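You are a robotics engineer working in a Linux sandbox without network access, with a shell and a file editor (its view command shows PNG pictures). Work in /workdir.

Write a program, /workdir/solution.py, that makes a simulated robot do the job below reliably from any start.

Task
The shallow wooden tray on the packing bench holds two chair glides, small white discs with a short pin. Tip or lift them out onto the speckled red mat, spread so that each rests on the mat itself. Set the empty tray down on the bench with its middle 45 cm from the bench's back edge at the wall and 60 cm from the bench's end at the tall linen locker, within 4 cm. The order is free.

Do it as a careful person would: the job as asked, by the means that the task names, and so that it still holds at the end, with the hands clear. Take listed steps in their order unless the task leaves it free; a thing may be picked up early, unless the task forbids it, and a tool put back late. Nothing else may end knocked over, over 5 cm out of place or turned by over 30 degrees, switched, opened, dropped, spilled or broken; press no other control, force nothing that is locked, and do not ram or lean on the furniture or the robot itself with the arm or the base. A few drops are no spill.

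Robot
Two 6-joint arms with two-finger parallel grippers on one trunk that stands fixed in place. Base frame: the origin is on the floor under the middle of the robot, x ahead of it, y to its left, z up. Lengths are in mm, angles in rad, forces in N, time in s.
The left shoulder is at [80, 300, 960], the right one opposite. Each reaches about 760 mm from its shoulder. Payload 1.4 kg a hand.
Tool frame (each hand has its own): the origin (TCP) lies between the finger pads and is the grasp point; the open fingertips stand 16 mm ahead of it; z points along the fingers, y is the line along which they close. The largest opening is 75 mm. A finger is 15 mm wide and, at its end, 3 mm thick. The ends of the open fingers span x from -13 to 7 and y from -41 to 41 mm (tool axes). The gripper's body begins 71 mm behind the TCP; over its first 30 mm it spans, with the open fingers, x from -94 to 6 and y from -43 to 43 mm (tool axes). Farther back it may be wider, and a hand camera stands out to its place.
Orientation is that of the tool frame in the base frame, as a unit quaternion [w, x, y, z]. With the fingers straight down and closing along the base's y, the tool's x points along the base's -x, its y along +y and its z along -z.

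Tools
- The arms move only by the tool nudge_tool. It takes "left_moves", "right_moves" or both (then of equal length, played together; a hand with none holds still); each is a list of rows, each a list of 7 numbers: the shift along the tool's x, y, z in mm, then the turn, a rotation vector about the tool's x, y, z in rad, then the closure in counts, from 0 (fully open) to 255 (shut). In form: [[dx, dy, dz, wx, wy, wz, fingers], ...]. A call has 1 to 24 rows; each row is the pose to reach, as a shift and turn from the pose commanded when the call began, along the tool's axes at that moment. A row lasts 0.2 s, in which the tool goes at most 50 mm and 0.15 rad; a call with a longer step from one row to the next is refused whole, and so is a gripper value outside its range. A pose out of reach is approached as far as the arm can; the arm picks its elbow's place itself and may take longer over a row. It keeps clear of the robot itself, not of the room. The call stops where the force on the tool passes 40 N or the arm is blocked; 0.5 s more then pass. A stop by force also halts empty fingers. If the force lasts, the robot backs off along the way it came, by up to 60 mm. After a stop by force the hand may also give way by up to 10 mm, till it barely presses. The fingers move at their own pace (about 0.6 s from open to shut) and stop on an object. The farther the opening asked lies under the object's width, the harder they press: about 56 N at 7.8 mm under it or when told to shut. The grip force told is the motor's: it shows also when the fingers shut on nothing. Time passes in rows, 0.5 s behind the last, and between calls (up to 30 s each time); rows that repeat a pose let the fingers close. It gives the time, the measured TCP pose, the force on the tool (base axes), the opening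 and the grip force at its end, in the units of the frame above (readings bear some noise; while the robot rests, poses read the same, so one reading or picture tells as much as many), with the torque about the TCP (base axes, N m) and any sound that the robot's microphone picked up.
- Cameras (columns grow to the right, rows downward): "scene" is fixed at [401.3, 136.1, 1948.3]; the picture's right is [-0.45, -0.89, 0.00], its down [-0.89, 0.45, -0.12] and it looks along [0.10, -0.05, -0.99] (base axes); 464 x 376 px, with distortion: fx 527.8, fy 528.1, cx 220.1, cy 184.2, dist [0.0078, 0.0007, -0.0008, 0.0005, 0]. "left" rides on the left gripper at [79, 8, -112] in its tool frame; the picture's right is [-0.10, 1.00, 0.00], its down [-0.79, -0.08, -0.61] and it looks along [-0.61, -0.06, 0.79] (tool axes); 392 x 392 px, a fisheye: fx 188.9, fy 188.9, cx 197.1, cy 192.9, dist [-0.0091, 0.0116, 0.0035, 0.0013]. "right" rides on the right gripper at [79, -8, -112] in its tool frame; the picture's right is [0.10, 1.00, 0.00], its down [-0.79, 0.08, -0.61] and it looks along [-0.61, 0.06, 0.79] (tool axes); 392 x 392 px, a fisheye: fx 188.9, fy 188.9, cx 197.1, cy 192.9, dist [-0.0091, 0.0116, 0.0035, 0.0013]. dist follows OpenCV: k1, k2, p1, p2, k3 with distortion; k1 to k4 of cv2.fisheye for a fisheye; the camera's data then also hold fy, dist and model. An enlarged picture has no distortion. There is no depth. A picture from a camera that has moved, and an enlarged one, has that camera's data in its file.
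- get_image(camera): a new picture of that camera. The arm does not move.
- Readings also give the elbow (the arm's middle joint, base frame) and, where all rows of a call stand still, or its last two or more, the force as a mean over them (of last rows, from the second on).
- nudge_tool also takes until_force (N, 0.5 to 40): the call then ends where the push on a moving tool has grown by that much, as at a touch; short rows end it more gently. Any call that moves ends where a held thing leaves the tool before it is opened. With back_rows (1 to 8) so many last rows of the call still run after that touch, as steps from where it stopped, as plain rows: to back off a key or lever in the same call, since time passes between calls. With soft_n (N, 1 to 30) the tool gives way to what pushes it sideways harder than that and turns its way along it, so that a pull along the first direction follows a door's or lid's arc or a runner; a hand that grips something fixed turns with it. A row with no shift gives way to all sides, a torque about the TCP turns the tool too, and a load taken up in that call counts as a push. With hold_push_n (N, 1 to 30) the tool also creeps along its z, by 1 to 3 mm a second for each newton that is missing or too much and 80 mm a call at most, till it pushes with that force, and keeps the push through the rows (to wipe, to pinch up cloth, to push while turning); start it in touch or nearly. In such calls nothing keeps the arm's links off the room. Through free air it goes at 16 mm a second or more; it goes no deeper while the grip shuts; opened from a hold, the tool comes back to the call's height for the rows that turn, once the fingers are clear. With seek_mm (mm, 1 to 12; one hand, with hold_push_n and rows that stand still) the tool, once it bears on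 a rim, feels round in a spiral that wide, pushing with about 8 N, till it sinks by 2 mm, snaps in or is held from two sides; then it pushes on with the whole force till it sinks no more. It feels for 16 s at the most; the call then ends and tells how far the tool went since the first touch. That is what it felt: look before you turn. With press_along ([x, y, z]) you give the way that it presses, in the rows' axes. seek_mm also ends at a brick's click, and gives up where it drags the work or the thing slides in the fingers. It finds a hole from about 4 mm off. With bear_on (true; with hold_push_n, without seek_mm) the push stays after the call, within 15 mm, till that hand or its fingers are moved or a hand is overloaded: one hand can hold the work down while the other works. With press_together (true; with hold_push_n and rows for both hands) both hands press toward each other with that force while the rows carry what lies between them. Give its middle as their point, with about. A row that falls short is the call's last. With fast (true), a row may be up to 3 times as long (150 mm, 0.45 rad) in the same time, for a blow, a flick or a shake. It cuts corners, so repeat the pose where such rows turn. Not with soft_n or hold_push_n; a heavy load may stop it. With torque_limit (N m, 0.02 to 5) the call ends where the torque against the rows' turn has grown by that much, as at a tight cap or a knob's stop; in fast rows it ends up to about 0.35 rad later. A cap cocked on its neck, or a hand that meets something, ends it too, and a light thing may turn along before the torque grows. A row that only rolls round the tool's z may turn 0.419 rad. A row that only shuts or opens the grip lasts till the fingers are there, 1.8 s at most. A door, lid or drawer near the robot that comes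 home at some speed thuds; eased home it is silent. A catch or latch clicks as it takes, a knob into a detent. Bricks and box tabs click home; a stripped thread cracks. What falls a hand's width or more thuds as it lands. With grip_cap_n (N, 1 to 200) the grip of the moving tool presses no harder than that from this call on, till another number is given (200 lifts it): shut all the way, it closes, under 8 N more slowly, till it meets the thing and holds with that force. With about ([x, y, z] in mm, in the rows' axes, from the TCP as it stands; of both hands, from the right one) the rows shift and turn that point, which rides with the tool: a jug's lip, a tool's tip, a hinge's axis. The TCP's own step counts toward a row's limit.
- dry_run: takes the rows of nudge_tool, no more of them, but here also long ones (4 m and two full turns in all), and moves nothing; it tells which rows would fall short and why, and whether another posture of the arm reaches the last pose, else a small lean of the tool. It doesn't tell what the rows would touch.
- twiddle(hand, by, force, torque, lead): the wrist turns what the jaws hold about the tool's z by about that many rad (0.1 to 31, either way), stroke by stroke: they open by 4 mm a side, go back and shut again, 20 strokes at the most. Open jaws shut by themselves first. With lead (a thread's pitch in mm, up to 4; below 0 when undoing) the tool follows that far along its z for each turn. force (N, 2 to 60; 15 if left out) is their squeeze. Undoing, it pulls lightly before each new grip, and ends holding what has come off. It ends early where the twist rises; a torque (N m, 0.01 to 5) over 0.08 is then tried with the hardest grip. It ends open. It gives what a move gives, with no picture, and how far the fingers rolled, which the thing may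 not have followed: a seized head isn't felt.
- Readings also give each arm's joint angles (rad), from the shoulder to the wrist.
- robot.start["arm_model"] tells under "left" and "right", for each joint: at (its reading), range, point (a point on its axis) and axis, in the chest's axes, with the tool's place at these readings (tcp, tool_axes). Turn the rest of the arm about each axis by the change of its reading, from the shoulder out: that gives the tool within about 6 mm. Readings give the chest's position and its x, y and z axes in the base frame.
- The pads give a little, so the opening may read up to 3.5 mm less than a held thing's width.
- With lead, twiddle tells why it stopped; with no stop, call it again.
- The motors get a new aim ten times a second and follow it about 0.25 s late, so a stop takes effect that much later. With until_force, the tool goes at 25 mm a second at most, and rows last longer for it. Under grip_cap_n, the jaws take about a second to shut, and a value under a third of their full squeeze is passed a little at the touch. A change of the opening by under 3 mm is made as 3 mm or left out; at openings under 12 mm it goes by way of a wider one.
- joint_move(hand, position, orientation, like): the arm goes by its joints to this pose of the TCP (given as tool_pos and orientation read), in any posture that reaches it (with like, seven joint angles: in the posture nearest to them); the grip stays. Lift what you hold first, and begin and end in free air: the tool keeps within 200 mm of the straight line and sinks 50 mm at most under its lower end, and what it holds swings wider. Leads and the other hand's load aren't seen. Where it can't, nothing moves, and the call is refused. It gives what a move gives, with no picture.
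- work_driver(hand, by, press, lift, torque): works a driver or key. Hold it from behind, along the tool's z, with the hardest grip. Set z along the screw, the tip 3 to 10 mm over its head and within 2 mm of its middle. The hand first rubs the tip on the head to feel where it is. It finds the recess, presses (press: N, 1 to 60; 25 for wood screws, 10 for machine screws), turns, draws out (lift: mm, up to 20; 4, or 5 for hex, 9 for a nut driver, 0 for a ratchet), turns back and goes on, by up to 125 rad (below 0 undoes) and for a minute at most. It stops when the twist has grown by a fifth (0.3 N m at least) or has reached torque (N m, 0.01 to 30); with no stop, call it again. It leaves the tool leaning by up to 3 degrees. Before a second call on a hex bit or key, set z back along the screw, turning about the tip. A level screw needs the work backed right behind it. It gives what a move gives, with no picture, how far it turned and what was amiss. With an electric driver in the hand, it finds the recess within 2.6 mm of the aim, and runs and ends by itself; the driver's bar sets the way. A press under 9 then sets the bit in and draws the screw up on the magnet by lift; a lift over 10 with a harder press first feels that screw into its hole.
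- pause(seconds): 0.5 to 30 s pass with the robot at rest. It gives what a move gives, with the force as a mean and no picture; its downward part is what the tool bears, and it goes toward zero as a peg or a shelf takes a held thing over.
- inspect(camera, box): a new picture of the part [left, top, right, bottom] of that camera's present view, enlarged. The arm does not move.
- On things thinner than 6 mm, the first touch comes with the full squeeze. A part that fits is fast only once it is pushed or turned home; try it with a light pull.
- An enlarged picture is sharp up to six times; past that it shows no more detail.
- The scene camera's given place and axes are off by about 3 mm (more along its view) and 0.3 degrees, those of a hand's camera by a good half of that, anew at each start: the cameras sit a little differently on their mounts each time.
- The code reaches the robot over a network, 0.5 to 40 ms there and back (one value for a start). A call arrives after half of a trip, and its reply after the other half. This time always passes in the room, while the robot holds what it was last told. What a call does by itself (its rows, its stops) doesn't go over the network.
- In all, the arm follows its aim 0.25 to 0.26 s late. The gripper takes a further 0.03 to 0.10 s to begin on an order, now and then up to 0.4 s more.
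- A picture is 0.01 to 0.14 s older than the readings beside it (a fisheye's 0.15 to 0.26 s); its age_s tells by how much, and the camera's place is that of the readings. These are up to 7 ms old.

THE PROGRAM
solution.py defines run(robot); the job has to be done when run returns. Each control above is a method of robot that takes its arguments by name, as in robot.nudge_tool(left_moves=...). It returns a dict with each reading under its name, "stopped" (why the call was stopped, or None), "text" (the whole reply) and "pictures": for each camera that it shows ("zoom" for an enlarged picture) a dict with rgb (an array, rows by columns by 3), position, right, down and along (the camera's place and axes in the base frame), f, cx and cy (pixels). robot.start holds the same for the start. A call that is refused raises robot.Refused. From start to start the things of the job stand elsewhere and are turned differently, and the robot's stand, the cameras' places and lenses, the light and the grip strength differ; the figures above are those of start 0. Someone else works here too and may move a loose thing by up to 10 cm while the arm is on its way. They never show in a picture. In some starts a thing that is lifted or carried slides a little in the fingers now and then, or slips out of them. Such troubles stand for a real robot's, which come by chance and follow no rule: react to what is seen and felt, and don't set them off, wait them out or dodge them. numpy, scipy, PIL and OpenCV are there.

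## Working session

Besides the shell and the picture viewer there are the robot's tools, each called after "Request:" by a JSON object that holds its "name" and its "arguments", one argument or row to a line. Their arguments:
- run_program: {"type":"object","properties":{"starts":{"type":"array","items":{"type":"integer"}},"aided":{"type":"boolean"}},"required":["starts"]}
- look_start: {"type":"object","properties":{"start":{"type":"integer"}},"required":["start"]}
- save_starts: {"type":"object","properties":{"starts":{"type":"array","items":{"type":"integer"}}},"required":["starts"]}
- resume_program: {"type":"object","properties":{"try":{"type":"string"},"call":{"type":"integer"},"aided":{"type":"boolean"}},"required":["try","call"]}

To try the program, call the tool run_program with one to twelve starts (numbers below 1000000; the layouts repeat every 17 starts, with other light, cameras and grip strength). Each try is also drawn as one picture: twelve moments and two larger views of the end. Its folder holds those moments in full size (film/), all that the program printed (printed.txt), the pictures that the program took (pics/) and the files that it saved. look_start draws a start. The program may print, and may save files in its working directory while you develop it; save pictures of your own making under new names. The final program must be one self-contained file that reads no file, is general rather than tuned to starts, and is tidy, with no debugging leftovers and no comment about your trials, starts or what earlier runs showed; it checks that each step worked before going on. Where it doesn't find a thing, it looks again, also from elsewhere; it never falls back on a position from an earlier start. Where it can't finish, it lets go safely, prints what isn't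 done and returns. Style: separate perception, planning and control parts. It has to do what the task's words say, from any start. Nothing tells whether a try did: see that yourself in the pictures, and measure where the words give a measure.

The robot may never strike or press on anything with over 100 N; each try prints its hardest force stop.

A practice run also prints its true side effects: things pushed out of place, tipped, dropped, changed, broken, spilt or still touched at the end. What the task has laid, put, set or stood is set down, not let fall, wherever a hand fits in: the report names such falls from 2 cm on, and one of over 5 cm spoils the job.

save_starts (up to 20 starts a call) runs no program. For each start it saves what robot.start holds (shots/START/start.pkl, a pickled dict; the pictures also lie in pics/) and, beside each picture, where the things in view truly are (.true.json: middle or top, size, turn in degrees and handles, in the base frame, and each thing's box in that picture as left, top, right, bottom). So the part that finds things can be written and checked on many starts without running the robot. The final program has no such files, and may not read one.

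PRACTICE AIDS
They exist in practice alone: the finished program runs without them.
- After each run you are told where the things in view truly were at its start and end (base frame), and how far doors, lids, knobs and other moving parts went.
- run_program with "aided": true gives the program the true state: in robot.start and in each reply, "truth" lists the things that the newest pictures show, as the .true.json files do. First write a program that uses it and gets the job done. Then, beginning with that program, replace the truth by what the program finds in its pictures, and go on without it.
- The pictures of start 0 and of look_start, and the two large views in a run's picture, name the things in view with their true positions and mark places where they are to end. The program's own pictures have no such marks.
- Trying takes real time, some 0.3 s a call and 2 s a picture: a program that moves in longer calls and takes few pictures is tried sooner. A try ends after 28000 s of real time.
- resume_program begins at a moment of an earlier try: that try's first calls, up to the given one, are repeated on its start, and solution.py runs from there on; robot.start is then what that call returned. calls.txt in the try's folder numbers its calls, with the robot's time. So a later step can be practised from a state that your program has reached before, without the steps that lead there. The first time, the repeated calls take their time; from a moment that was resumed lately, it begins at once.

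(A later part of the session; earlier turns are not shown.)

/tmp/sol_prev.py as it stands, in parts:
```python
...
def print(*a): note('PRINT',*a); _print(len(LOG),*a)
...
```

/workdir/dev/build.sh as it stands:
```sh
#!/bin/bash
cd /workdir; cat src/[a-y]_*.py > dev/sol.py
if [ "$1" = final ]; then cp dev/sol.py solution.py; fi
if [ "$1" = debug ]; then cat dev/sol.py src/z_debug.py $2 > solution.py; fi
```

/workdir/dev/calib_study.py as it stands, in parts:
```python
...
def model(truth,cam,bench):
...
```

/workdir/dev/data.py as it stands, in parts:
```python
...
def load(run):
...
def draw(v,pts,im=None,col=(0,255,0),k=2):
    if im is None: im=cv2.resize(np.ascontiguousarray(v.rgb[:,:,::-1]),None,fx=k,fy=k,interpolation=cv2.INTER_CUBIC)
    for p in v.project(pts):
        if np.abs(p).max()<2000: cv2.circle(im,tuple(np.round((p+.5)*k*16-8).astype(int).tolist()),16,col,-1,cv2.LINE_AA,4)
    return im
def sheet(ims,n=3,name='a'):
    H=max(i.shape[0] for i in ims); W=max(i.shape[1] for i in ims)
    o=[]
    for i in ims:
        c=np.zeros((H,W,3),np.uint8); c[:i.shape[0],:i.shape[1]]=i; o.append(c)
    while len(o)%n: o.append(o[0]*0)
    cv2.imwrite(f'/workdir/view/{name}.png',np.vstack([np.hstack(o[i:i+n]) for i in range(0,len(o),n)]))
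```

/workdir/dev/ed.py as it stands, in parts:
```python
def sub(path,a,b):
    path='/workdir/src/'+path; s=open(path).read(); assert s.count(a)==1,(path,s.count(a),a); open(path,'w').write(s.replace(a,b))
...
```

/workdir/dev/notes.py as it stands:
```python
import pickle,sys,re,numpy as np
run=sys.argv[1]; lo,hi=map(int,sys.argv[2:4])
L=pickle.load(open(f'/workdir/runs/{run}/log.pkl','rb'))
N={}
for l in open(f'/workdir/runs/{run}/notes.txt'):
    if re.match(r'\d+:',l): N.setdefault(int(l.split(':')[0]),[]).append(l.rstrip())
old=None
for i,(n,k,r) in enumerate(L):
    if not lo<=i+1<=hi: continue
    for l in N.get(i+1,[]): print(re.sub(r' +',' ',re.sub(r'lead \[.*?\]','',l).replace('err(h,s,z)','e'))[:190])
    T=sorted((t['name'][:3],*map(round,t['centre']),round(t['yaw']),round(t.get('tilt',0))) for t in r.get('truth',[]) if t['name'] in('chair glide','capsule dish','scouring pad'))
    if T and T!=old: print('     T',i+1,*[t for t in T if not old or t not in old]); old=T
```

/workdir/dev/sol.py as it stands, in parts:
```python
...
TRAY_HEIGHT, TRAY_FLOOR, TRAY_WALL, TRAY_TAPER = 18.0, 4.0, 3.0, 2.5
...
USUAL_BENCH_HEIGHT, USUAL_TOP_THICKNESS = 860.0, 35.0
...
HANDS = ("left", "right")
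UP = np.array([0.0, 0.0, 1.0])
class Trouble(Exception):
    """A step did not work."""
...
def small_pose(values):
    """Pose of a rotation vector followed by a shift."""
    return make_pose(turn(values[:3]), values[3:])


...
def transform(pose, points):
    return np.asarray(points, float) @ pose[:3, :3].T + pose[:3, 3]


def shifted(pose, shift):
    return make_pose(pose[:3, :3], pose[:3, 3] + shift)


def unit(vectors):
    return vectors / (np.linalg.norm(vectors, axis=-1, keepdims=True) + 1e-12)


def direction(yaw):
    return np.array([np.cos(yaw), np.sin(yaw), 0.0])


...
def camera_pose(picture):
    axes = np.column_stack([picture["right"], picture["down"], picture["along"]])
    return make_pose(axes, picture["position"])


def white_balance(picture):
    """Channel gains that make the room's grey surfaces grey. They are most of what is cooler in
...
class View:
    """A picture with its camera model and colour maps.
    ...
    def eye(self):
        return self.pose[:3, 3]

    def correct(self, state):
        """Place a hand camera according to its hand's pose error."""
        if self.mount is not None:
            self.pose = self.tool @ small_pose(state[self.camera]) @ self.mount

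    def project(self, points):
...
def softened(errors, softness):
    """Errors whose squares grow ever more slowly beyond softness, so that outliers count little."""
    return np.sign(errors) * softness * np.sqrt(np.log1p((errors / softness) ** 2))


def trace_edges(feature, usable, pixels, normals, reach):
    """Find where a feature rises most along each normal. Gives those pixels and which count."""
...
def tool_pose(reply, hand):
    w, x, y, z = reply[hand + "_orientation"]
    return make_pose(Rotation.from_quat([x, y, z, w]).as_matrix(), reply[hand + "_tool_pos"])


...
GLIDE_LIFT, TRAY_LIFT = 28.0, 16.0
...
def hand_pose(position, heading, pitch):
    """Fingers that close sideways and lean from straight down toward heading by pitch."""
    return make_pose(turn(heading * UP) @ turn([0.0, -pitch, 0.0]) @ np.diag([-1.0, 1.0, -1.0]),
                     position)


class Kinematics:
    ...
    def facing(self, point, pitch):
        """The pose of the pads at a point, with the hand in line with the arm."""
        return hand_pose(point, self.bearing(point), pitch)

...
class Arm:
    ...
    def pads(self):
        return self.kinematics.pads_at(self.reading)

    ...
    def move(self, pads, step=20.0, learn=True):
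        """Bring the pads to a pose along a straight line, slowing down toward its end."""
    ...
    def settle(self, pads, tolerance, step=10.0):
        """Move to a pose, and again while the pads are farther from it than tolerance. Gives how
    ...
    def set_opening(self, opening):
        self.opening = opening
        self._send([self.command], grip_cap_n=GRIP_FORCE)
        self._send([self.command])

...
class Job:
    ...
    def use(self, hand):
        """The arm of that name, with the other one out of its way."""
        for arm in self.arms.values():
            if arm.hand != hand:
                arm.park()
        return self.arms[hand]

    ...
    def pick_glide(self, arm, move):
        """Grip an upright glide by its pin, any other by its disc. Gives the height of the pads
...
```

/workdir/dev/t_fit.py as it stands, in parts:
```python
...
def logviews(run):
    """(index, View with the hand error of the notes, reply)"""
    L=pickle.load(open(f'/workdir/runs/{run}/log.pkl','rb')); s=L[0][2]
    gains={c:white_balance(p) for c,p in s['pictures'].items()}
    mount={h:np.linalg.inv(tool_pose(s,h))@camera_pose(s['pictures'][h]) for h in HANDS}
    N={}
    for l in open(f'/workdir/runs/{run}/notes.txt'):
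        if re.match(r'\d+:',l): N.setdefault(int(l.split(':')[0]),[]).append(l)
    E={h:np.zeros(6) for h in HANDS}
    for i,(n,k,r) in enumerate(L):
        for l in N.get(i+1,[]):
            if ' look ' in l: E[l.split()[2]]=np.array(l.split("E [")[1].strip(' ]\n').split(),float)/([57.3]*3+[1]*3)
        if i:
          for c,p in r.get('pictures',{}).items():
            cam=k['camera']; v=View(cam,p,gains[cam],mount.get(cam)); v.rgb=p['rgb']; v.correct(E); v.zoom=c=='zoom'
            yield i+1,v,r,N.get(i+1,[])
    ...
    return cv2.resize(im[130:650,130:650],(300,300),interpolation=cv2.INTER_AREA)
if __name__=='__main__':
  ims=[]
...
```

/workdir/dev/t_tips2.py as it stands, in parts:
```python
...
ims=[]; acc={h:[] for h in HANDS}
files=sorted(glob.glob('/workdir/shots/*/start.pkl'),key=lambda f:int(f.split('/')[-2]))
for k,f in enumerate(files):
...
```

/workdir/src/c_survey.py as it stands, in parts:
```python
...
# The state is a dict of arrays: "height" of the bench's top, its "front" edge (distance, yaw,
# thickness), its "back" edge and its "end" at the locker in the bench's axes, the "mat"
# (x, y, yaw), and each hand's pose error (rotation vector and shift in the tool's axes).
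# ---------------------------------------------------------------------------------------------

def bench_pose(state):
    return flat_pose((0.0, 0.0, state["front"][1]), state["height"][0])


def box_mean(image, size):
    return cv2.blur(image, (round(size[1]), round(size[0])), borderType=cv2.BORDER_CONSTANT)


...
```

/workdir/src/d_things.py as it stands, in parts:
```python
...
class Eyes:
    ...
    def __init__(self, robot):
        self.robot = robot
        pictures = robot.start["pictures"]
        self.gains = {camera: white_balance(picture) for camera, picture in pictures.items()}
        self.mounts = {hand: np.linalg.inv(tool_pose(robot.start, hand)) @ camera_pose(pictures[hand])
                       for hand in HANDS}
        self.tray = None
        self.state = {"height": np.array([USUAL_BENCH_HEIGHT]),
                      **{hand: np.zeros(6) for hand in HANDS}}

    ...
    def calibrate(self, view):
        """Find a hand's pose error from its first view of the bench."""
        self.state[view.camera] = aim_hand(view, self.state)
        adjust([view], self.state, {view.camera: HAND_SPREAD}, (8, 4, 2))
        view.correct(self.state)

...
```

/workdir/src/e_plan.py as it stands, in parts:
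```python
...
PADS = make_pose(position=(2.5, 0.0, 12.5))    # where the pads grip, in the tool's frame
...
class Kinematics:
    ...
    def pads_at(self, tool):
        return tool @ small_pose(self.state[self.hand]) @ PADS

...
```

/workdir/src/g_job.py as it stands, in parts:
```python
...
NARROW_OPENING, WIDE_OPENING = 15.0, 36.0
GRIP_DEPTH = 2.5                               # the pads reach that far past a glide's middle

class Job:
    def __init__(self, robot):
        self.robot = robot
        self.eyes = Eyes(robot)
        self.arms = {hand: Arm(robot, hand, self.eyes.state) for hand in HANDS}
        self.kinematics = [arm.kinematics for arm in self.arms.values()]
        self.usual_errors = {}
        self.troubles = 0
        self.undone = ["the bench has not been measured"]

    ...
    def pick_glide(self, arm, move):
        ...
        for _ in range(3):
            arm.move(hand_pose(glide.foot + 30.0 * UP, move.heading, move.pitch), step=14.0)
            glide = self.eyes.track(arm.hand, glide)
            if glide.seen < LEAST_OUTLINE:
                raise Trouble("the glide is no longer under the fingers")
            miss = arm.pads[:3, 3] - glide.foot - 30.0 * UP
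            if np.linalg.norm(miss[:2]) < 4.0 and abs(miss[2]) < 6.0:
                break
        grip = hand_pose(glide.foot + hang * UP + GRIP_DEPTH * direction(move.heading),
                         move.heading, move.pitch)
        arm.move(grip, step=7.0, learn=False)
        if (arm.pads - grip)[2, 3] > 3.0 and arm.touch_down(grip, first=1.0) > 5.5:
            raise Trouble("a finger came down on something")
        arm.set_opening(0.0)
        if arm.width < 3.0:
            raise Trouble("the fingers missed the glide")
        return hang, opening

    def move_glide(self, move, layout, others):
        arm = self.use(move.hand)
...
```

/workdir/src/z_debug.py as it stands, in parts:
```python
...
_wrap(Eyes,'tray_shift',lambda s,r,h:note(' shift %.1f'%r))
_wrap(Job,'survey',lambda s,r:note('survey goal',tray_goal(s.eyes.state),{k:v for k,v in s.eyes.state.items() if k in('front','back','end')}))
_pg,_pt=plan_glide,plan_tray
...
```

View /workdir/view/a.png

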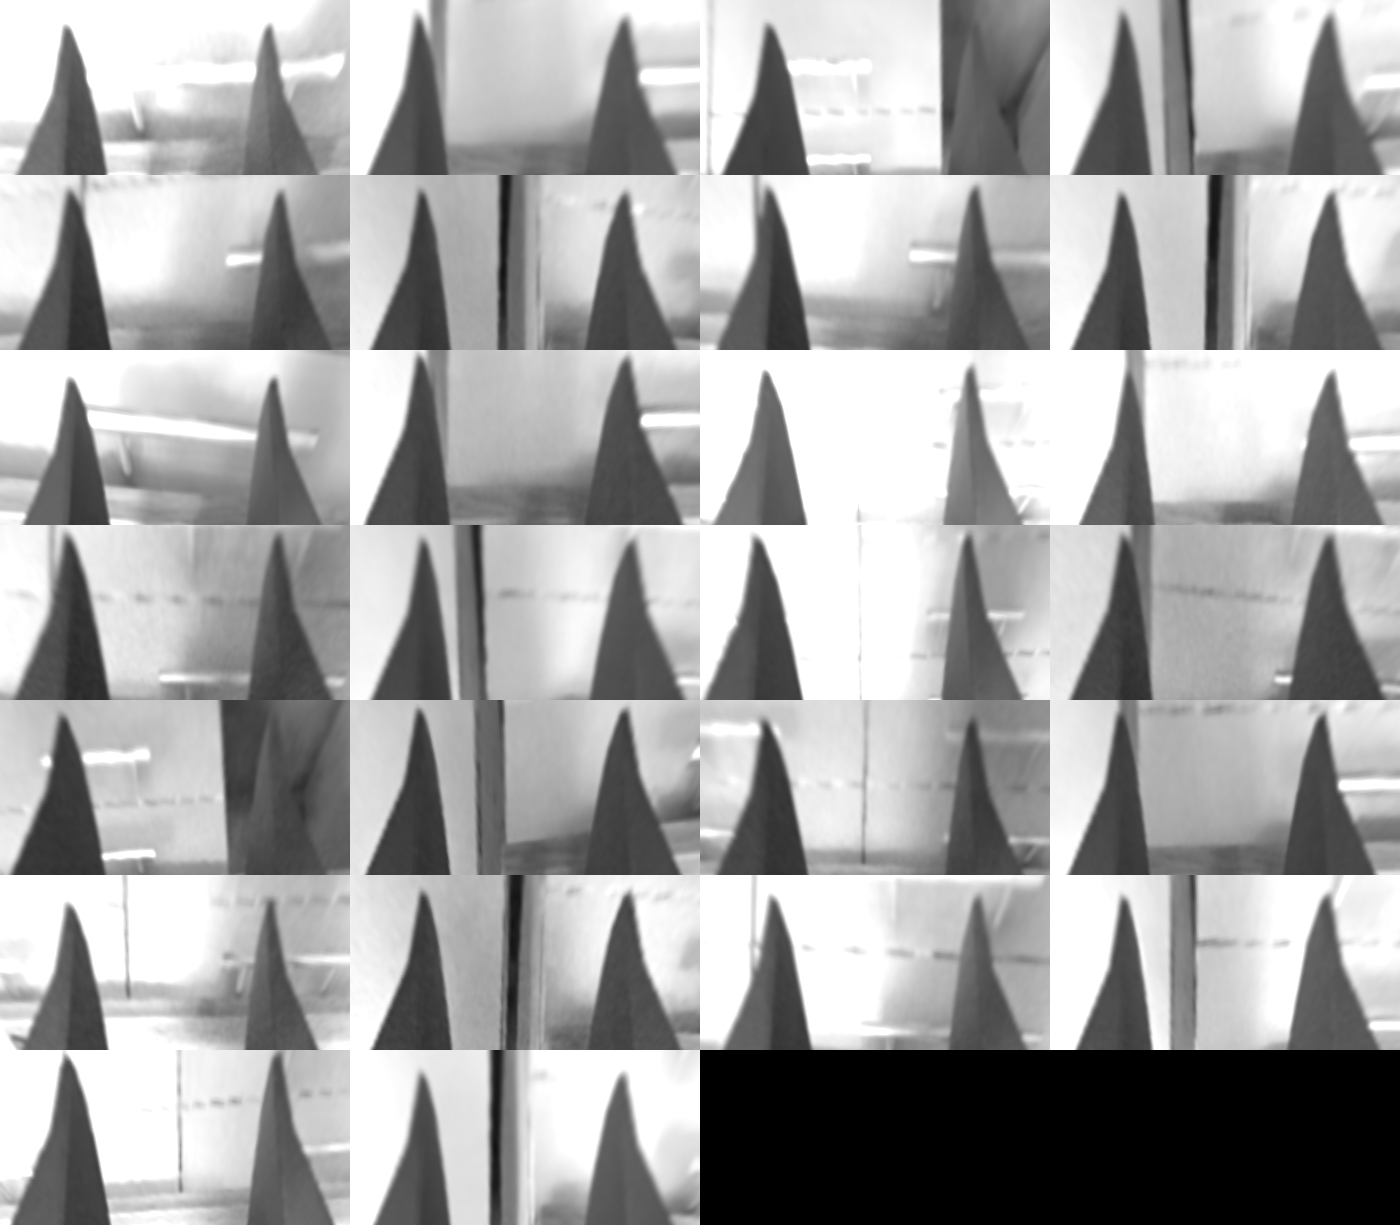

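View /workdir/view/b.png

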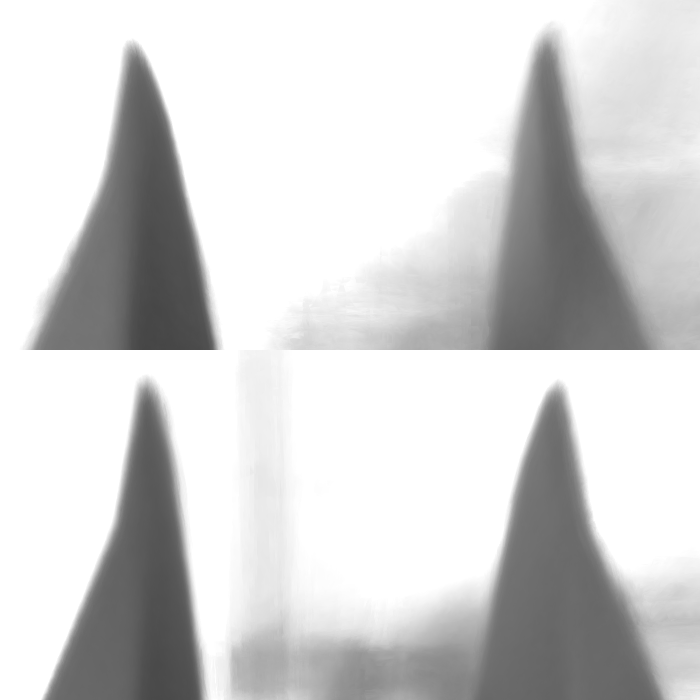

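```bash
cd /workdir/dev && cat > t_tips3.py <<'EOF'
from t_fit import *
def fingers(model):
    # model: polyline points; returns points & tangents of both fingers
    sh=np.linspace(0.1,0.9,6)
    P=(model[:-1,None]+sh[:,None]*np.diff(model,axis=0)[:,None]).reshape(-1,3); T=np.repeat(unit(np.diff(model,axis=0)),len(sh),axis=0)
    return np.vstack([P,P*(1,-1,1)]),np.vstack([T,-T*(1,-1,1)])
def trace(v,model,shift,reach):
    P,T=fingers(model); px=v.project(transform(v.tool,P-shift)); tg=v.project(transform(v.tool,P+T-shift))-px
    n=unit(tg[:,::-1]*(1,-1))*SIGN
    e,f=trace_edges(np.sqrt(v.light)/8,np.ones_like(v.lit),px,n,reach)
    return e,f,n
def err(v,model,shift,e,f,n):
    return ((v.project(transform(v.tool,fingers(model)[0]-shift))-e)*n).sum(1)[f]
def fit(v,model):
    shift=np.zeros(3)
    for reach in (8,4,2):
        m=trace(v,model,shift,reach)
        shift=least_squares(lambda s:np.append(softened(err(v,model,s,*m),reach/5)/0.6,s/2.5),shift).x
    r=err(v,model,shift,*m)
    return shift,m,(np.abs(r)<0.5).sum()
def mk(p): return np.array([(7,p[0],-38),(7,p[1],p[2]),(7,p[3],p[4]),(p[5],37.5,p[4]),(p[6],37.5,p[9]),(p[7],37.5,-20)])
SIGN=-1
if __name__=='__main__':
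    V=[]
    for f in sorted(glob.glob('/workdir/shots/*/start.pkl'))[::3]:
        s=pickle.load(open(f,'rb'))
        for h in HANDS:
            p=s['pictures'][h]; V.append(View(h,p,white_balance(p),np.linalg.inv(tool_pose(s,h))@camera_pose(p)))
    p=np.array([57,44,-12,40.5,16,5,-6,-16,0,14.])
    v=V[1]; P,T=fingers(mk(p)); px=v.project(transform(v.tool,P)); tg=v.project(transform(v.tool,P+T))-px
    print(px[[0,29]],unit(tg[:,::-1]*(1,-1))[[0,29]]*SIGN)
    for it in range(4):
        R=[fit(v,mk(p)) for v in V]; S=np.array([r[0] for r in R])
        print('n',np.percentile([r[2] for r in R],[0,10,50]),'mean',S[0::2].mean(0),S[1::2].mean(0),'std',S.std(0))
        mean=S.mean(0)*(1,0,1)
        p=least_squares(lambda q:np.concatenate([softened(err(v,mk(q),r[0]-mean,*r[1]),0.5) for v,r in zip(V,R)]+[(q-p)*0.3,[(q[4]-16)*50]]),p).x
        print(mk(p).round(1).tolist())
    ims=[]
    for v,r in list(zip(V,R))[:12]:
        v.rgb=np.repeat(np.clip(v.light*1.3,0,255).astype(np.uint8)[...,None],3,2)
        ims.append(draw(v,transform(v.tool,fingers(mk(p))[0]-r[0]),k=3)[450:700,360:850])
    sheet(ims,3)
EOF
python t_tips3.py
```

```text
[[287.5 218.4]
 [245.9 220.5]] [[ 0.7 -0.7]
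 [-1.   0.1]]
n [18. 34. 39.] mean [-0.4  1.5  0.2] [-0.   0.1 -1.4] std [1.5 1.4 2.1]
[[7.0, 56.3, -38.0], [7.0, 44.9, -10.9], [7.0, 39.9, 16.0], [6.1, 37.5, 16.0], [-4.9, 37.5, 14.8], [-27.3, 37.5, -20.0]]
n [31.  44.4 52. ] mean [-0.1  1.4  0.4] [ 0.3  0.1 -1.1] std [1.5 1.4 2. ]
[[7.0, 56.3, -38.0], [7.0, 44.9, -11.1], [7.0, 40.0, 16.0], [6.3, 37.5, 16.0], [-5.2, 37.5, 14.9], [-30.7, 37.5, -20.0]]
n [34.  49.7 56. ] mean [-0.3  1.4  0.9] [ 0.2  0.1 -0.8] std [1.5 1.4 2. ]
[[7.0, 56.3, -38.0], [7.0, 44.9, -10.9], [7.0, 40.0, 16.0], [6.5, 37.5, 16.0], [-5.4, 37.5, 14.8], [-30.9, 37.5, -20.0]]
n [34.  49.7 55. ] mean [-0.3  1.4  0.9] [ 0.2  0.1 -0.8] std [1.5 1.4 2.1]
[[7.0, 56.3, -38.0], [7.0, 44.9, -10.9], [7.0, 40.1, 16.0], [6.5, 37.5, 16.0], [-5.4, 37.5, 14.7], [-30.8, 37.5, -20.0]]
```

View /workdir/view/a.png

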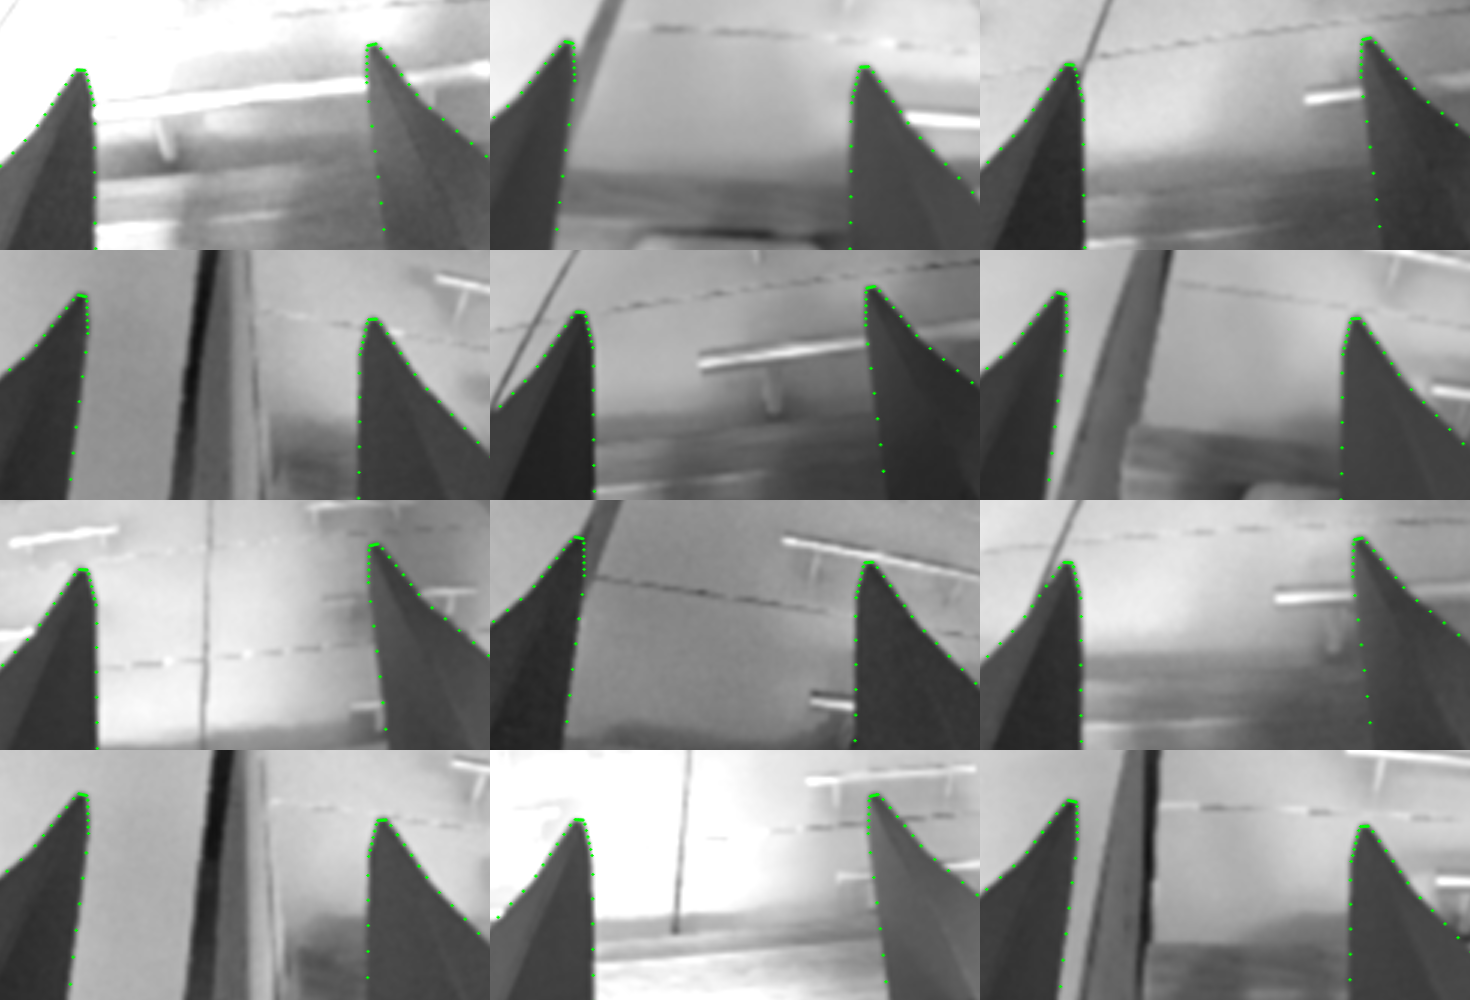

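```bash
cd /workdir/dev && cat > t_tips4.py <<'EOF'
from t_tips3 import *
M=np.array([[7.0, 56.3, -38.0], [7.0, 44.9, -10.9], [7.0, 40.1, 16.0], [6.5, 37.5, 16.0], [-5.4, 37.5, 14.7], [-30.8, 37.5, -20.0]])
R=hand_pose((0,0,0),0,np.radians(42))[:3,:3]
for d in sorted(glob.glob('/workdir/runs/0*')):
    run=d.split('/')[-1]
    if int(run[:3])<10 or 13<=int(run[:3])<=21: continue
    s=pickle.load(open(d+'/log.pkl','rb'))[0][2]; out=[]
    for h in HANDS:
        p=s['pictures'][h]; v=View(h,p,white_balance(p),np.linalg.inv(tool_pose(s,h))@camera_pose(p)); r=fit(v,M); out.append('%s %s %d'%(h[0],R@r[0],r[2]))
        for i,v,r,N in logviews(run):
            if v.zoom or v.camera!=h or v.eye[2]<1050: continue
            v.correct({h:np.zeros(6)}); r=fit(v,M); out.append('%s %d |'%(R@r[0],r[2])); break
    print(run.ljust(13),*out)
EOF
python t_tips4.py
```

```text
010_start10   l [-0.   2.2  0.7] 58 [-0.2  2.3  0.7] 53 | r [-3.5 -0.2  1.2] 55 [-3.4 -0.1  1.1] 58 |
010_start16   l [2.4 0.8 0. ] 56 [ 2.3  0.7 -0.1] 53 | r [-3.1 -0.3  1.6] 50 [-2.9 -0.2  1.4] 54 |
010_start4    l [-2.2  1.3  0.9] 52 [-2.5  1.4  1. ] 46 | r [-1.9  1.9  0.1] 52 [-1.8  2.   0.1] 53 |
010_start5    l [ 0.7  2.1 -3.4] 57 [ 0.7  2.1 -3.6] 55 | r [-3.2 -1.6  0.8] 59 [-3.2 -1.6  0.7] 57 |
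011_start1    l [4.2 2.3 0.7] 50 [4.3 2.3 0.4] 57 | r [-0.7 -0.3  1.5] 58 [-0.6 -0.3  1.4] 57 |
011_start16   l [2.4 0.8 0. ] 56 [ 2.3  0.7 -0.1] 56 | r [-3.1 -0.3  1.6] 50 [-2.9 -0.2  1.4] 56 |
011_start4    l [-2.2  1.3  0.9] 52 [-2.8  1.4  1.1] 47 | r [-1.9  1.9  0.1] 52 [-1.8  2.   0.1] 54 |
012_start18   l [-0.9  0.8 -1.2] 57 [-1.2  0.9 -1.2] 51 | r [-2.3 -1.5  1.5] 57 [-2.4 -1.4  1.5] 58 |
012_start36   l [-0.5  1.6 -0.8] 53 [-0.7  1.7 -0.8] 54 | r [-3.3 -2.6  1.5] 54 [-3.1 -2.6  1.3] 56 |
012_start37   l [ 2.4 -0.5 -0.3] 53 [ 2.4 -0.5 -0.4] 55 | r [-1.2  0.1  0.6] 52 [-0.9  0.2  0.4] 57 |
012_start40   l [ 3.   2.6 -2.5] 53 [ 3.   2.7 -2.5] 58 | r [-5.3  1.5  2.8] 57 [-5.3  1.5  2.8] 56 |
012_start41   l [ 4.4  1.  -1.8] 56 [ 4.3  0.9 -2. ] 56 | r [-5.5  0.4  1. ] 56 [-5.4  0.4  0.9] 54 |
012_start42   l [ 1.7  3.4 -0.2] 55 [ 2.1  3.4 -0.7] 53 | r [1.3 1.  0.8] 53 [1.8 1.1 0.5] 48 |
022_start43   l [1.9 2.7 0.2] 59 [2.  2.8 0.1] 48 | r [-1.7  0.2  1. ] 53 [-2.   0.2  1.3] 44 |
022_start45   l [-1.4  2.5 -0.6] 53 [-1.7  2.5 -0.4] 49 | r [-3.6 -1.9  1.5] 49 [-3.5 -1.8  1.4] 55 |
022_start46   l [0.8 2.5 0.4] 60 [0.8 2.6 0.3] 54 | r [-1.6  0.6  0.4] 53 [-1.5  0.6  0.4] 57 |
022_start47   l [ 0.5  3.  -0.4] 40 [-0.   3.2 -0.2] 58 | r [0.9 1.9 0.4] 52 [0.6 1.8 0.5] 57 |
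022_start48   l [0.  2.7 1. ] 58 [-0.1  2.7  0.8] 59 | r [-1.7  1.   1.3] 54 [-1.9  1.   1.3] 55 |
022_start49   l [0.3 2.4 0.2] 59 [ 0.4  2.4 -0. ] 59 | r [-3.6 -0.4 -0.6] 60 [-3.4 -0.4 -0.8] 49 |
023_start201  l [ 0.9  2.2 -1.7] 49 [ 0.7  2.2 -1.8] 56 | r [-1.1 -0.6 -0.5] 55 [-1.1 -0.6 -0.5] 57 |
023_start211  l [ 3.1  4.2 -1.9] 57 [ 2.9  4.2 -2. ] 58 | r [-3.4  1.2  0.6] 58 [-3.6  1.2  0.6] 54 |
023_start214  l [ 3.1  2.2 -0.3] 57 [ 2.8  2.2 -0.2] 56 | r [-2.2  1.6  0. ] 58 [-2.1  1.7 -0. ] 57 |
023_start232  l [3.2 1.4 0.6] 58 [3.  1.4 0.6] 52 | r [-2.1  1.1  3. ] 54 [-1.5  1.2  2.6] 57 |
023_start234  l [ 3.3  2.1 -0.9] 40 [ 2.8  2.3 -0.7] 57 | r [-2.4  1.5  2.3] 54 [-2.5  1.5  2.3] 57 |
023_start264  l [-2.2  0.7 -0.3] 57 [-2.4  0.7 -0.4] 50 | r [2.6 0.6 0.8] 55 [2.6 0.6 0.8] 52 |
```

```bash
cd /workdir/dev && cat x_window.py; for r in 013_start42 014_start41 015_start37 016_start18 016_start36 016_start37 016_start41 016_start42 021_start36; do echo == $r; grep -h PRINT ../runs/$r/notes.txt | cut -c1-150 | head -24; done
```

```text
def _true():
    for n,k,r in LOG[::-1]:
        g=[t for t in r.get('truth',[]) if t['name']=='chair glide']
        if len(g)==2: return np.array([t['centre'] for t in g])
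def _exp(self):
    global GRIP_DEPTH, PIN_MIDDLE, PIN_OPENING
    self.survey(); PIN_OPENING=15.0
    for i,off in enumerate((3,9,6,0,12,9,3,-3,6,12)):
        GRIP_DEPTH=off
        try:
            lay=self.observe(); lay.glides.sort(key=lambda g:g[1])
            g=lay.glides[i%len(lay.glides)]; opts=[]
            for hand in (('right','left') if i%4==0 else ('left','right')):
                for p in PITCHES[i%2:]:
                    h=pick_heading(lay,g,self.arms[hand].kinematics,p)
                    if h is not None: opts.append(GlideMove(hand,p,h,g,g,True))
            m=opts[0]; arm=self.use(m.hand); n0=len(LOG); res='ok'
            try: self.pick_glide(arm,m)
            except Trouble as e: res=str(e)[:22]
            w=arm.width
            def at(i):
                for n,k,r in LOG[:i+1][::-1]:
                    G=[np.array(t['centre'],float) for t in r.get('truth',[]) if t['name']=='chair glide']
                    G=[x for x in G if np.linalg.norm((x-g)[:2])<45]
                    if G: return min(G,key=lambda x:np.linalg.norm((x-g)[:2]))
                return g*np.nan
            a,b,c=at(n0+3),at(len(LOG)-3),at(len(LOG)-1); R=turn(-m.heading*UP)
            e=[l for l in NOTES if ' T lead' in l][-1].split('err(h,s,z)')[1].split('T')[0]
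            tilt=''
            if res=='ok':
                arm.move(shifted(arm.pads,14*UP),7); tilt='lift %s w %s'%(at(len(LOG)-1)[2]-c[2],arm.width); arm.move(shifted(arm.pads,(c[2]-at(len(LOG)-1)[2]+1)*UP),7,learn=False)
            note('EXP off',off,m.hand,round(np.degrees(m.pitch)),res,'w',w,'err',e,'desc',(R@(b-a)).round(),'close',(R@(c-b)).round(),tilt)
            arm.set_opening(30.0)
        except (Trouble,self.robot.Refused) as e: note('EXP trouble',e); self.let_go()
Job.run=_exp
== 013_start42
== 014_start41
== 015_start37
== 016_start18
== 016_start36
== 016_start37
== 016_start41
== 016_start42
== 021_start36grep: ../runs/013_start42/notes.txt: No such file or directory
grep: ../runs/014_start41/notes.txt: No such file or directory
grep: ../runs/015_start37/notes.txt: No such file or directory
grep: ../runs/021_start36/notes.txt: No such file or directory
```

```bash
cd /workdir/dev && for r in 016_start18 016_start36 016_start37 016_start41 016_start42; do echo == $r; grep -h "EXP" ../runs/$r/notes.txt | sed 's/  */ /g' | cut -c5-130 | sort -k3 -n | grep -E "off (-3|6|9|0) "; done
```

```text
== 016_start18
 EXP off -3 left 44 ok w 7.0 err [ 1.6 -0.1 1.4] desc [0. 0. 0.] close [1. 2. 1.] lift 12.0 w 7.0
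EXP off 0 left 44 ok w 7.0 err [ 0.3 -0.2 1.5] desc [0. 0. 0.] close [1. 0. 1.] lift 11.0 w 7.0
 EXP off 6 right 47 ok w 6.7 err [0.2 0.1 2.7] desc [0. 0. 0.] close [-1. 2. 1.] lift 10.0 w 6.7
EXP off 6 left 40 ok w 6.7 err [0.5 0.9 1.4] desc [0. 0. 0.] close [1. 0. 1.] lift 7.0 w 6.7
 EXP off 9 left 44 the fingers missed the w 0.0 err [ 9.4 -0.8 6.7] desc [1. 1. 0.] close [-4. -1. 0.] 
EXP off 9 left 44 the fingers missed the w 0.0 err [-1.4 0.1 -0.9] desc [0. 0. 0.] close [-11. -4. 0.] 
== 016_start36
== 016_start37
 EXP off -3 left 44 ok w 6.4 err [2.1 2. 1.8] desc [0. 0. 0.] close [0. 2. 1.] lift 11.0 w 6.4
EXP off 0 left 44 ok w 6.5 err [1.5 0.6 1.8] desc [1. 0. 0.] close [2. 2. 1.] lift 13.0 w 6.5
 EXP off 6 right 40 ok w 6.6 err [-1.2 2. 1.2] desc [1. 1. 0.] close [0. 2. 1.] lift 8.0 w 6.6
EXP off 6 left 40 ok w 6.6 err [-0.4 -1.2 1. ] desc [0. 0. 0.] close [ 0. -1. 1.] lift 8.0 w 6.6
 EXP off 9 left 44 ok w 6.0 err [6.1 0.2 6.6] desc [-2. 2. 0.] close [-3. -0. 1.] lift 10.0 w 6.0
EXP off 9 left 44 ok w 6.3 err [-0.2 1.4 1.8] desc [ 1. -1. 0.] close [2. 2. 1.] lift 10.0 w 6.3
== 016_start41
 EXP off -3 left 44 ok w 6.5 err [0.1 0. 1.3] desc [0. 0. 0.] close [ 0. -1. 1.] lift 10.0 w 6.5
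EXP off 0 left 44 ok w 6.8 err [ 1.3 -0.1 2.3] desc [0. 0. 0.] close [0. 0. 0.] lift 9.0 w 6.8
 EXP off 6 left 40 ok w 6.5 err [-1.2 1. -0.4] desc [1. 0. 0.] close [-0. 1. 0.] lift 11.0 w 6.5
EXP off 6 left 40 ok w 6.5 err [3.8 0.7 4. ] desc [-0. 1. 0.] close [1. 1. 1.] lift 12.0 w 6.5
 EXP off 9 left 44 ok w 6.8 err [-0.9 0.5 1.3] desc [0. 0. 0.] close [0. 0. 1.] lift 8.0 w 6.8
EXP off 9 left 44 ok w 6.5 err [-0.7 0.1 0.3] desc [0. 0. 0.] close [1. 0. 1.] lift 9.0 w 6.5
== 016_start42
 EXP off -3 left 44 the glide is no longer w 14.9 err [ 0.1 -1.8 -3.3] desc [0. 0. 0.] close [0. 0. 0.] 
EXP off 0 left 44 the glide is no longer w 14.8 err [0. 0.4 4.3] desc [0. 0. 0.] close [0. 0. 0.] 
 EXP off 6 right 40 ok w 6.7 err [-0.1 -0.8 1.8] desc [0. 0. 0.] close [0. 2. 1.] lift 8.0 w 6.7
EXP off 6 left 40 ok w 6.8 err [ 3. -0. 1.6] desc [ 1. -0. 0.] close [ 0. -2. 1.] lift 11.0 w 6.7
 EXP off 9 left 44 the fingers missed the w 0.0 err [-0.3 0.9 0.2] desc [0. 0. 0.] close [0. 0. 0.] 
EXP off 9 left 44 ok w 6.5 err [0.2 0.6 1. ] desc [-1. -0. 0.] close [ 1. -2. 1.] lift 11.0 w 6.5
```

```bash
cd /workdir/dev && cat > /tmp/x.py <<'EOF'
from ed import *
sub('c_survey.py','''# thickness), its "back" edge and its "end" at the locker in the bench's axes, the "mat"
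# (x, y, yaw), and each hand's pose error (rotation vector and shift in the tool's axes).
# ---------------------------------------------------------------------------------------------
''','''# thickness), its "back" edge and its "end" at the locker in the bench's axes, the "mat"
# (x, y, yaw), each hand's pose error (rotation vector and shift in the tool's axes), and how far
# its "fingers" are from where its camera expects them.
# ---------------------------------------------------------------------------------------------

# An open finger's outline as its hand's camera sees it, in the tool's axes: along its outer edge
# to the tip, and back along its inner face.
FINGER_OUTLINE = np.array([[7.0, 56.3, -38.0], [7.0, 44.9, -10.9], [7.0, 40.1, 16.0],
                           [6.5, 37.5, 16.0], [-5.4, 37.5, 14.7], [-30.8, 37.5, -20.0]])

''')
open('/workdir/src/c_survey.py','a').write('''

def find_fingers(view):
    """How far the dark, fully open fingers are from where the camera's stated mount puts them."""
    tool = view.pose @ np.linalg.inv(view.mount)
    finger = np.linspace(FINGER_OUTLINE[:-1], FINGER_OUTLINE[1:], 8)
    fingers = np.concatenate([finger, finger[::-1] * (1, -1, 1)], axis=1)
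    shift = np.zeros(3)

    def pixels_at(shift, part=slice(1, -1)):
        return view.project(transform(tool, fingers[part] + shift)).reshape(-1, 2)

    for reach in (8, 4, 2):
        tangents = pixels_at(shift, slice(2, None)) - pixels_at(shift, slice(None, -2))
        normals = unit(tangents[:, ::-1] * (-1, 1))
        edges, found = trace_edges(np.sqrt(view.light) / 8, np.ones_like(view.lit),
                                   pixels_at(shift), normals, reach)

        def residuals(shift):
            errors = ((pixels_at(shift) - edges) * normals).sum(axis=1)[found]
            return np.append(softened(errors, reach / 5) / 0.6, shift / 2.5)

        shift = least_squares(residuals, shift).x
    return shift
''')
sub('d_things.py','''        self.state = {"height": np.array([USUAL_BENCH_HEIGHT]),
                      **{hand: np.zeros(6) for hand in HANDS}}''','''        self.state = {"height": np.array([USUAL_BENCH_HEIGHT])}
        for hand in HANDS:
            self.state.update({hand: np.zeros(6), hand + " fingers": np.zeros(3)})''')
sub('d_things.py','''        """Find a hand's pose error from its first view of the bench."""
''','''        """Find a hand's fingers and its pose error from its first view of the bench."""
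        self.state[view.camera + " fingers"] = find_fingers(view)
''')
sub('e_plan.py','''        return tool @ small_pose(self.state[self.hand]) @ PADS''','''        error, fingers = self.state[self.hand], self.state[self.hand + " fingers"]
        return tool @ small_pose(error) @ shifted(PADS, fingers)''')
sub('g_job.py','''GRIP_DEPTH = 2.5                               # the pads reach that far past a glide's middle''',
'''GRIP_DEPTHS = (0.0, -3.5, 3.5)                 # of the pads past a glide's middle, miss by miss''')
sub('g_job.py','''        grip = hand_pose(glide.foot + hang * UP + GRIP_DEPTH * direction(move.heading),
                         move.heading, move.pitch)
''','''        depth = GRIP_DEPTHS[self.misses % len(GRIP_DEPTHS)] * direction(move.heading)
        grip = hand_pose(glide.foot + hang * UP + depth, move.heading, move.pitch)
''')
sub('g_job.py','''        if arm.width < 3.0:
            raise Trouble("the fingers missed the glide")
''','''        if arm.width < 3.0:
            self.misses += 1
            raise Trouble("the fingers missed the glide")
        self.misses = 0
''')
sub('g_job.py','''        self.troubles = 0
''','''        self.troubles = self.misses = 0
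''')
sub('z_debug.py',"if k in('front','back','end')","if k in('front','back','end','left fingers','right fingers')")
EOF
PYTHONPATH=$PYTHONPATH:. python /tmp/x.py && ./build.sh debug && cat > t_tips5.py <<'EOF'
from t_tips3 import *
M=FINGER_OUTLINE; D=[]
for d in sorted(glob.glob('/workdir/runs/0*')):
    run=d.split('/')[-1]
    if int(run[:3])<10 or 13<=int(run[:3])<=21: continue
    s=pickle.load(open(d+'/log.pkl','rb'))[0][2]
    for h in HANDS:
        p=s['pictures'][h]; v=View(h,p,white_balance(p),np.linalg.inv(tool_pose(s,h))@camera_pose(p)); r=fit(v,M)
        for i,v,_,N in logviews(run):
            if v.zoom or v.camera!=h or v.eye[2]<1050: continue
            D.append(find_fingers(v)+r[0]); break
print(np.abs(D).max(0),np.mean(D,0))
EOF
python t_tips5.py; python notes.py 023_start211 20 30; python notes.py 023_start211 76 92
```

```text
[0.3 0.2 0.7] [-0.1 -0.   0. ]
20: PLAN left 40 [639.2 148.3 864.9] [573. 14.3 869.9] True
     T 20 ('cap', 621, 170, 869, 90, 0) ('cha', 621, 140, 871, 90, 0) ('cha', 621, 200, 871, 90, 0) ('sco', 596, -12, 865, -5, 0)
21: move l [610.1 155.9 964.9] e [-0.6 -0.1 -1.3] w 14.4 J3 1.14
22: look left True mat [608.8 -3.4 -6.6] tray [638.8 177.5 -91. ] gl [637.4 207.5 864.9] [636.7 147.8 864.9] [ 705. -112.3 860.9] E [ 0.7 0. 0. -11.8 14.7 9.5]
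23: fit [636.7 147.8 864.9] -> [636.5 148.4 866.9] [-0.1 -0.8] 59.0
24: move l [636.5 148.4 894.9] e [ 0.3 0.2 -0.2] w 14.4 J3 1.15
26: track [636.5 148.4 864.9] -> [637.4 149.1 864.4] [-0.2 -0.7] 58.5
27: move l [639.8 148.5 874.4] e [ 4.6 -1.6 9.1] T w 14.4 J3 1.17
     T 27 ('cha', 623, 140, 871, 90, 0)
28: move l [639.3 148.6 873.4] e [ 9.2 -1.1 10.2] T w 14.4 J3 1.18
28: touch above 9.2
28: PRINT Trouble: a finger came down on something
     T 28 ('cha', 626, 139, 871, 90, 0)
29: move l [643.1 146.5 905.9] e [-0.9 -1.1 -4. ] w 14.4 J3 1.16
30: move l [593.6 158.5 970.9] e [ 1.4 -0.2 2.4] w 14.4 J3 1.28
76: look left True mat [611.7 -4.4 -6.1] tray [639.8 178.9 -91. ] gl [569.3 11.8 869.9] [ 712.4 -108. 860.9] [611.9 11.3 869.9] E [ 0.4 0.2 -0.1 -13.8 18.1 5.3]
     T 76 ('cap', 621, 170, 869, 90, 0) ('cha', 552, 3, 876, 74, 0) ('cha', 597, 3, 876, 71, 0) ('sco', 596, -12, 864, -5, 0)
77: PLAN tray left [-73.5 -0. 9. ] 35 [639.8 178.9 -1.6] [556.5 180.5 -1.6] [559.4 337.4 -1.6]
78: move l [616.2 254.5 949.9] e [ 2.7 -1.1 -0.1] w 35.8 J3 1.05
79: move l [641.1 252.4 904.9] e [-1. -0.3 -1.4] w 35.8 J3 1.02
80: shift 13.9
81: move l [639.6 252.6 866.9] e [4.1 0.1 6.5] T w 35.8 J3 1.14
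81: touch above 3.5
     T 82 ('cap', 624, 160, 869, 90, 0)
83: opening 0.0 -> 2.6 grip 28.6
84: move l [647. 252.5 889.8] e [-5.6 1. -9. ] w 2.6 J3 1.12
     T 84 ('cap', 618, 161, 875, 90, 1)
85: move l [647. 252.5 889.8] e [-2.1 0.9 0. ] w 2.6 J3 1.09
     T 85 ('cap', 622, 160, 884, 90, 1)
86: STOP clock: 110.7
86: PRINT Trouble: the left arm was stopped: stopped in row 11 (left hand): the held thing left the tool; the commanded pose is now the measured one
     T 86 ('cap', 552, 165, 869, 91, 0)
88: opening 36.0 -> 35.8 grip 0.2
89: move l [563.5 254.4 905.9] e [-0.7 -0.6 -0.1] w 35.8 J3 1.63
90: move l [513. 258.4 970.9] e [ 1.2 -0.3 5.1] w 35.8 J3 1.68
```

```bash
cd /workdir/dev && cat > x_drop.py <<'EOF'

_mg=Job.move_glide; _N=[0]
def _drop(self,move,layout,others):
    _N[0]+=1
    if _N[0]>1: return _mg(self,move,layout,others)
    arm=self.use(move.hand); hang,opening=self.pick_glide(arm,move)
    carry=(layout.height+TRAY_FLOOR+GLIDE_LIFT+hang)*UP
    arm.settle(shifted(arm.pads,carry-arm.pads[2,3]*UP),5.0)
    mode=int(abs(self.robot.start['left_tool_pos'][0])*10+abs(self.robot.start['right_tool_pos'][1])*10)%4
    T=np.array([layout.tray[0],layout.tray[1],0.0])
    spot=[T+(0,-78,0),T+(0,-67,0),T+(-42,-20,0),T+(10,-80,0)][mode]
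    arm.settle(arm.kinematics.facing(spot+carry,move.pitch),2.0)
    arm.set_opening(30.0); self.robot.pause(seconds=1.5)
    raise Trouble('induced drop %d'%mode)
Job.move_glide=_drop
EOF
./build.sh debug dev/x_drop.py
```

```text
(no output)
```

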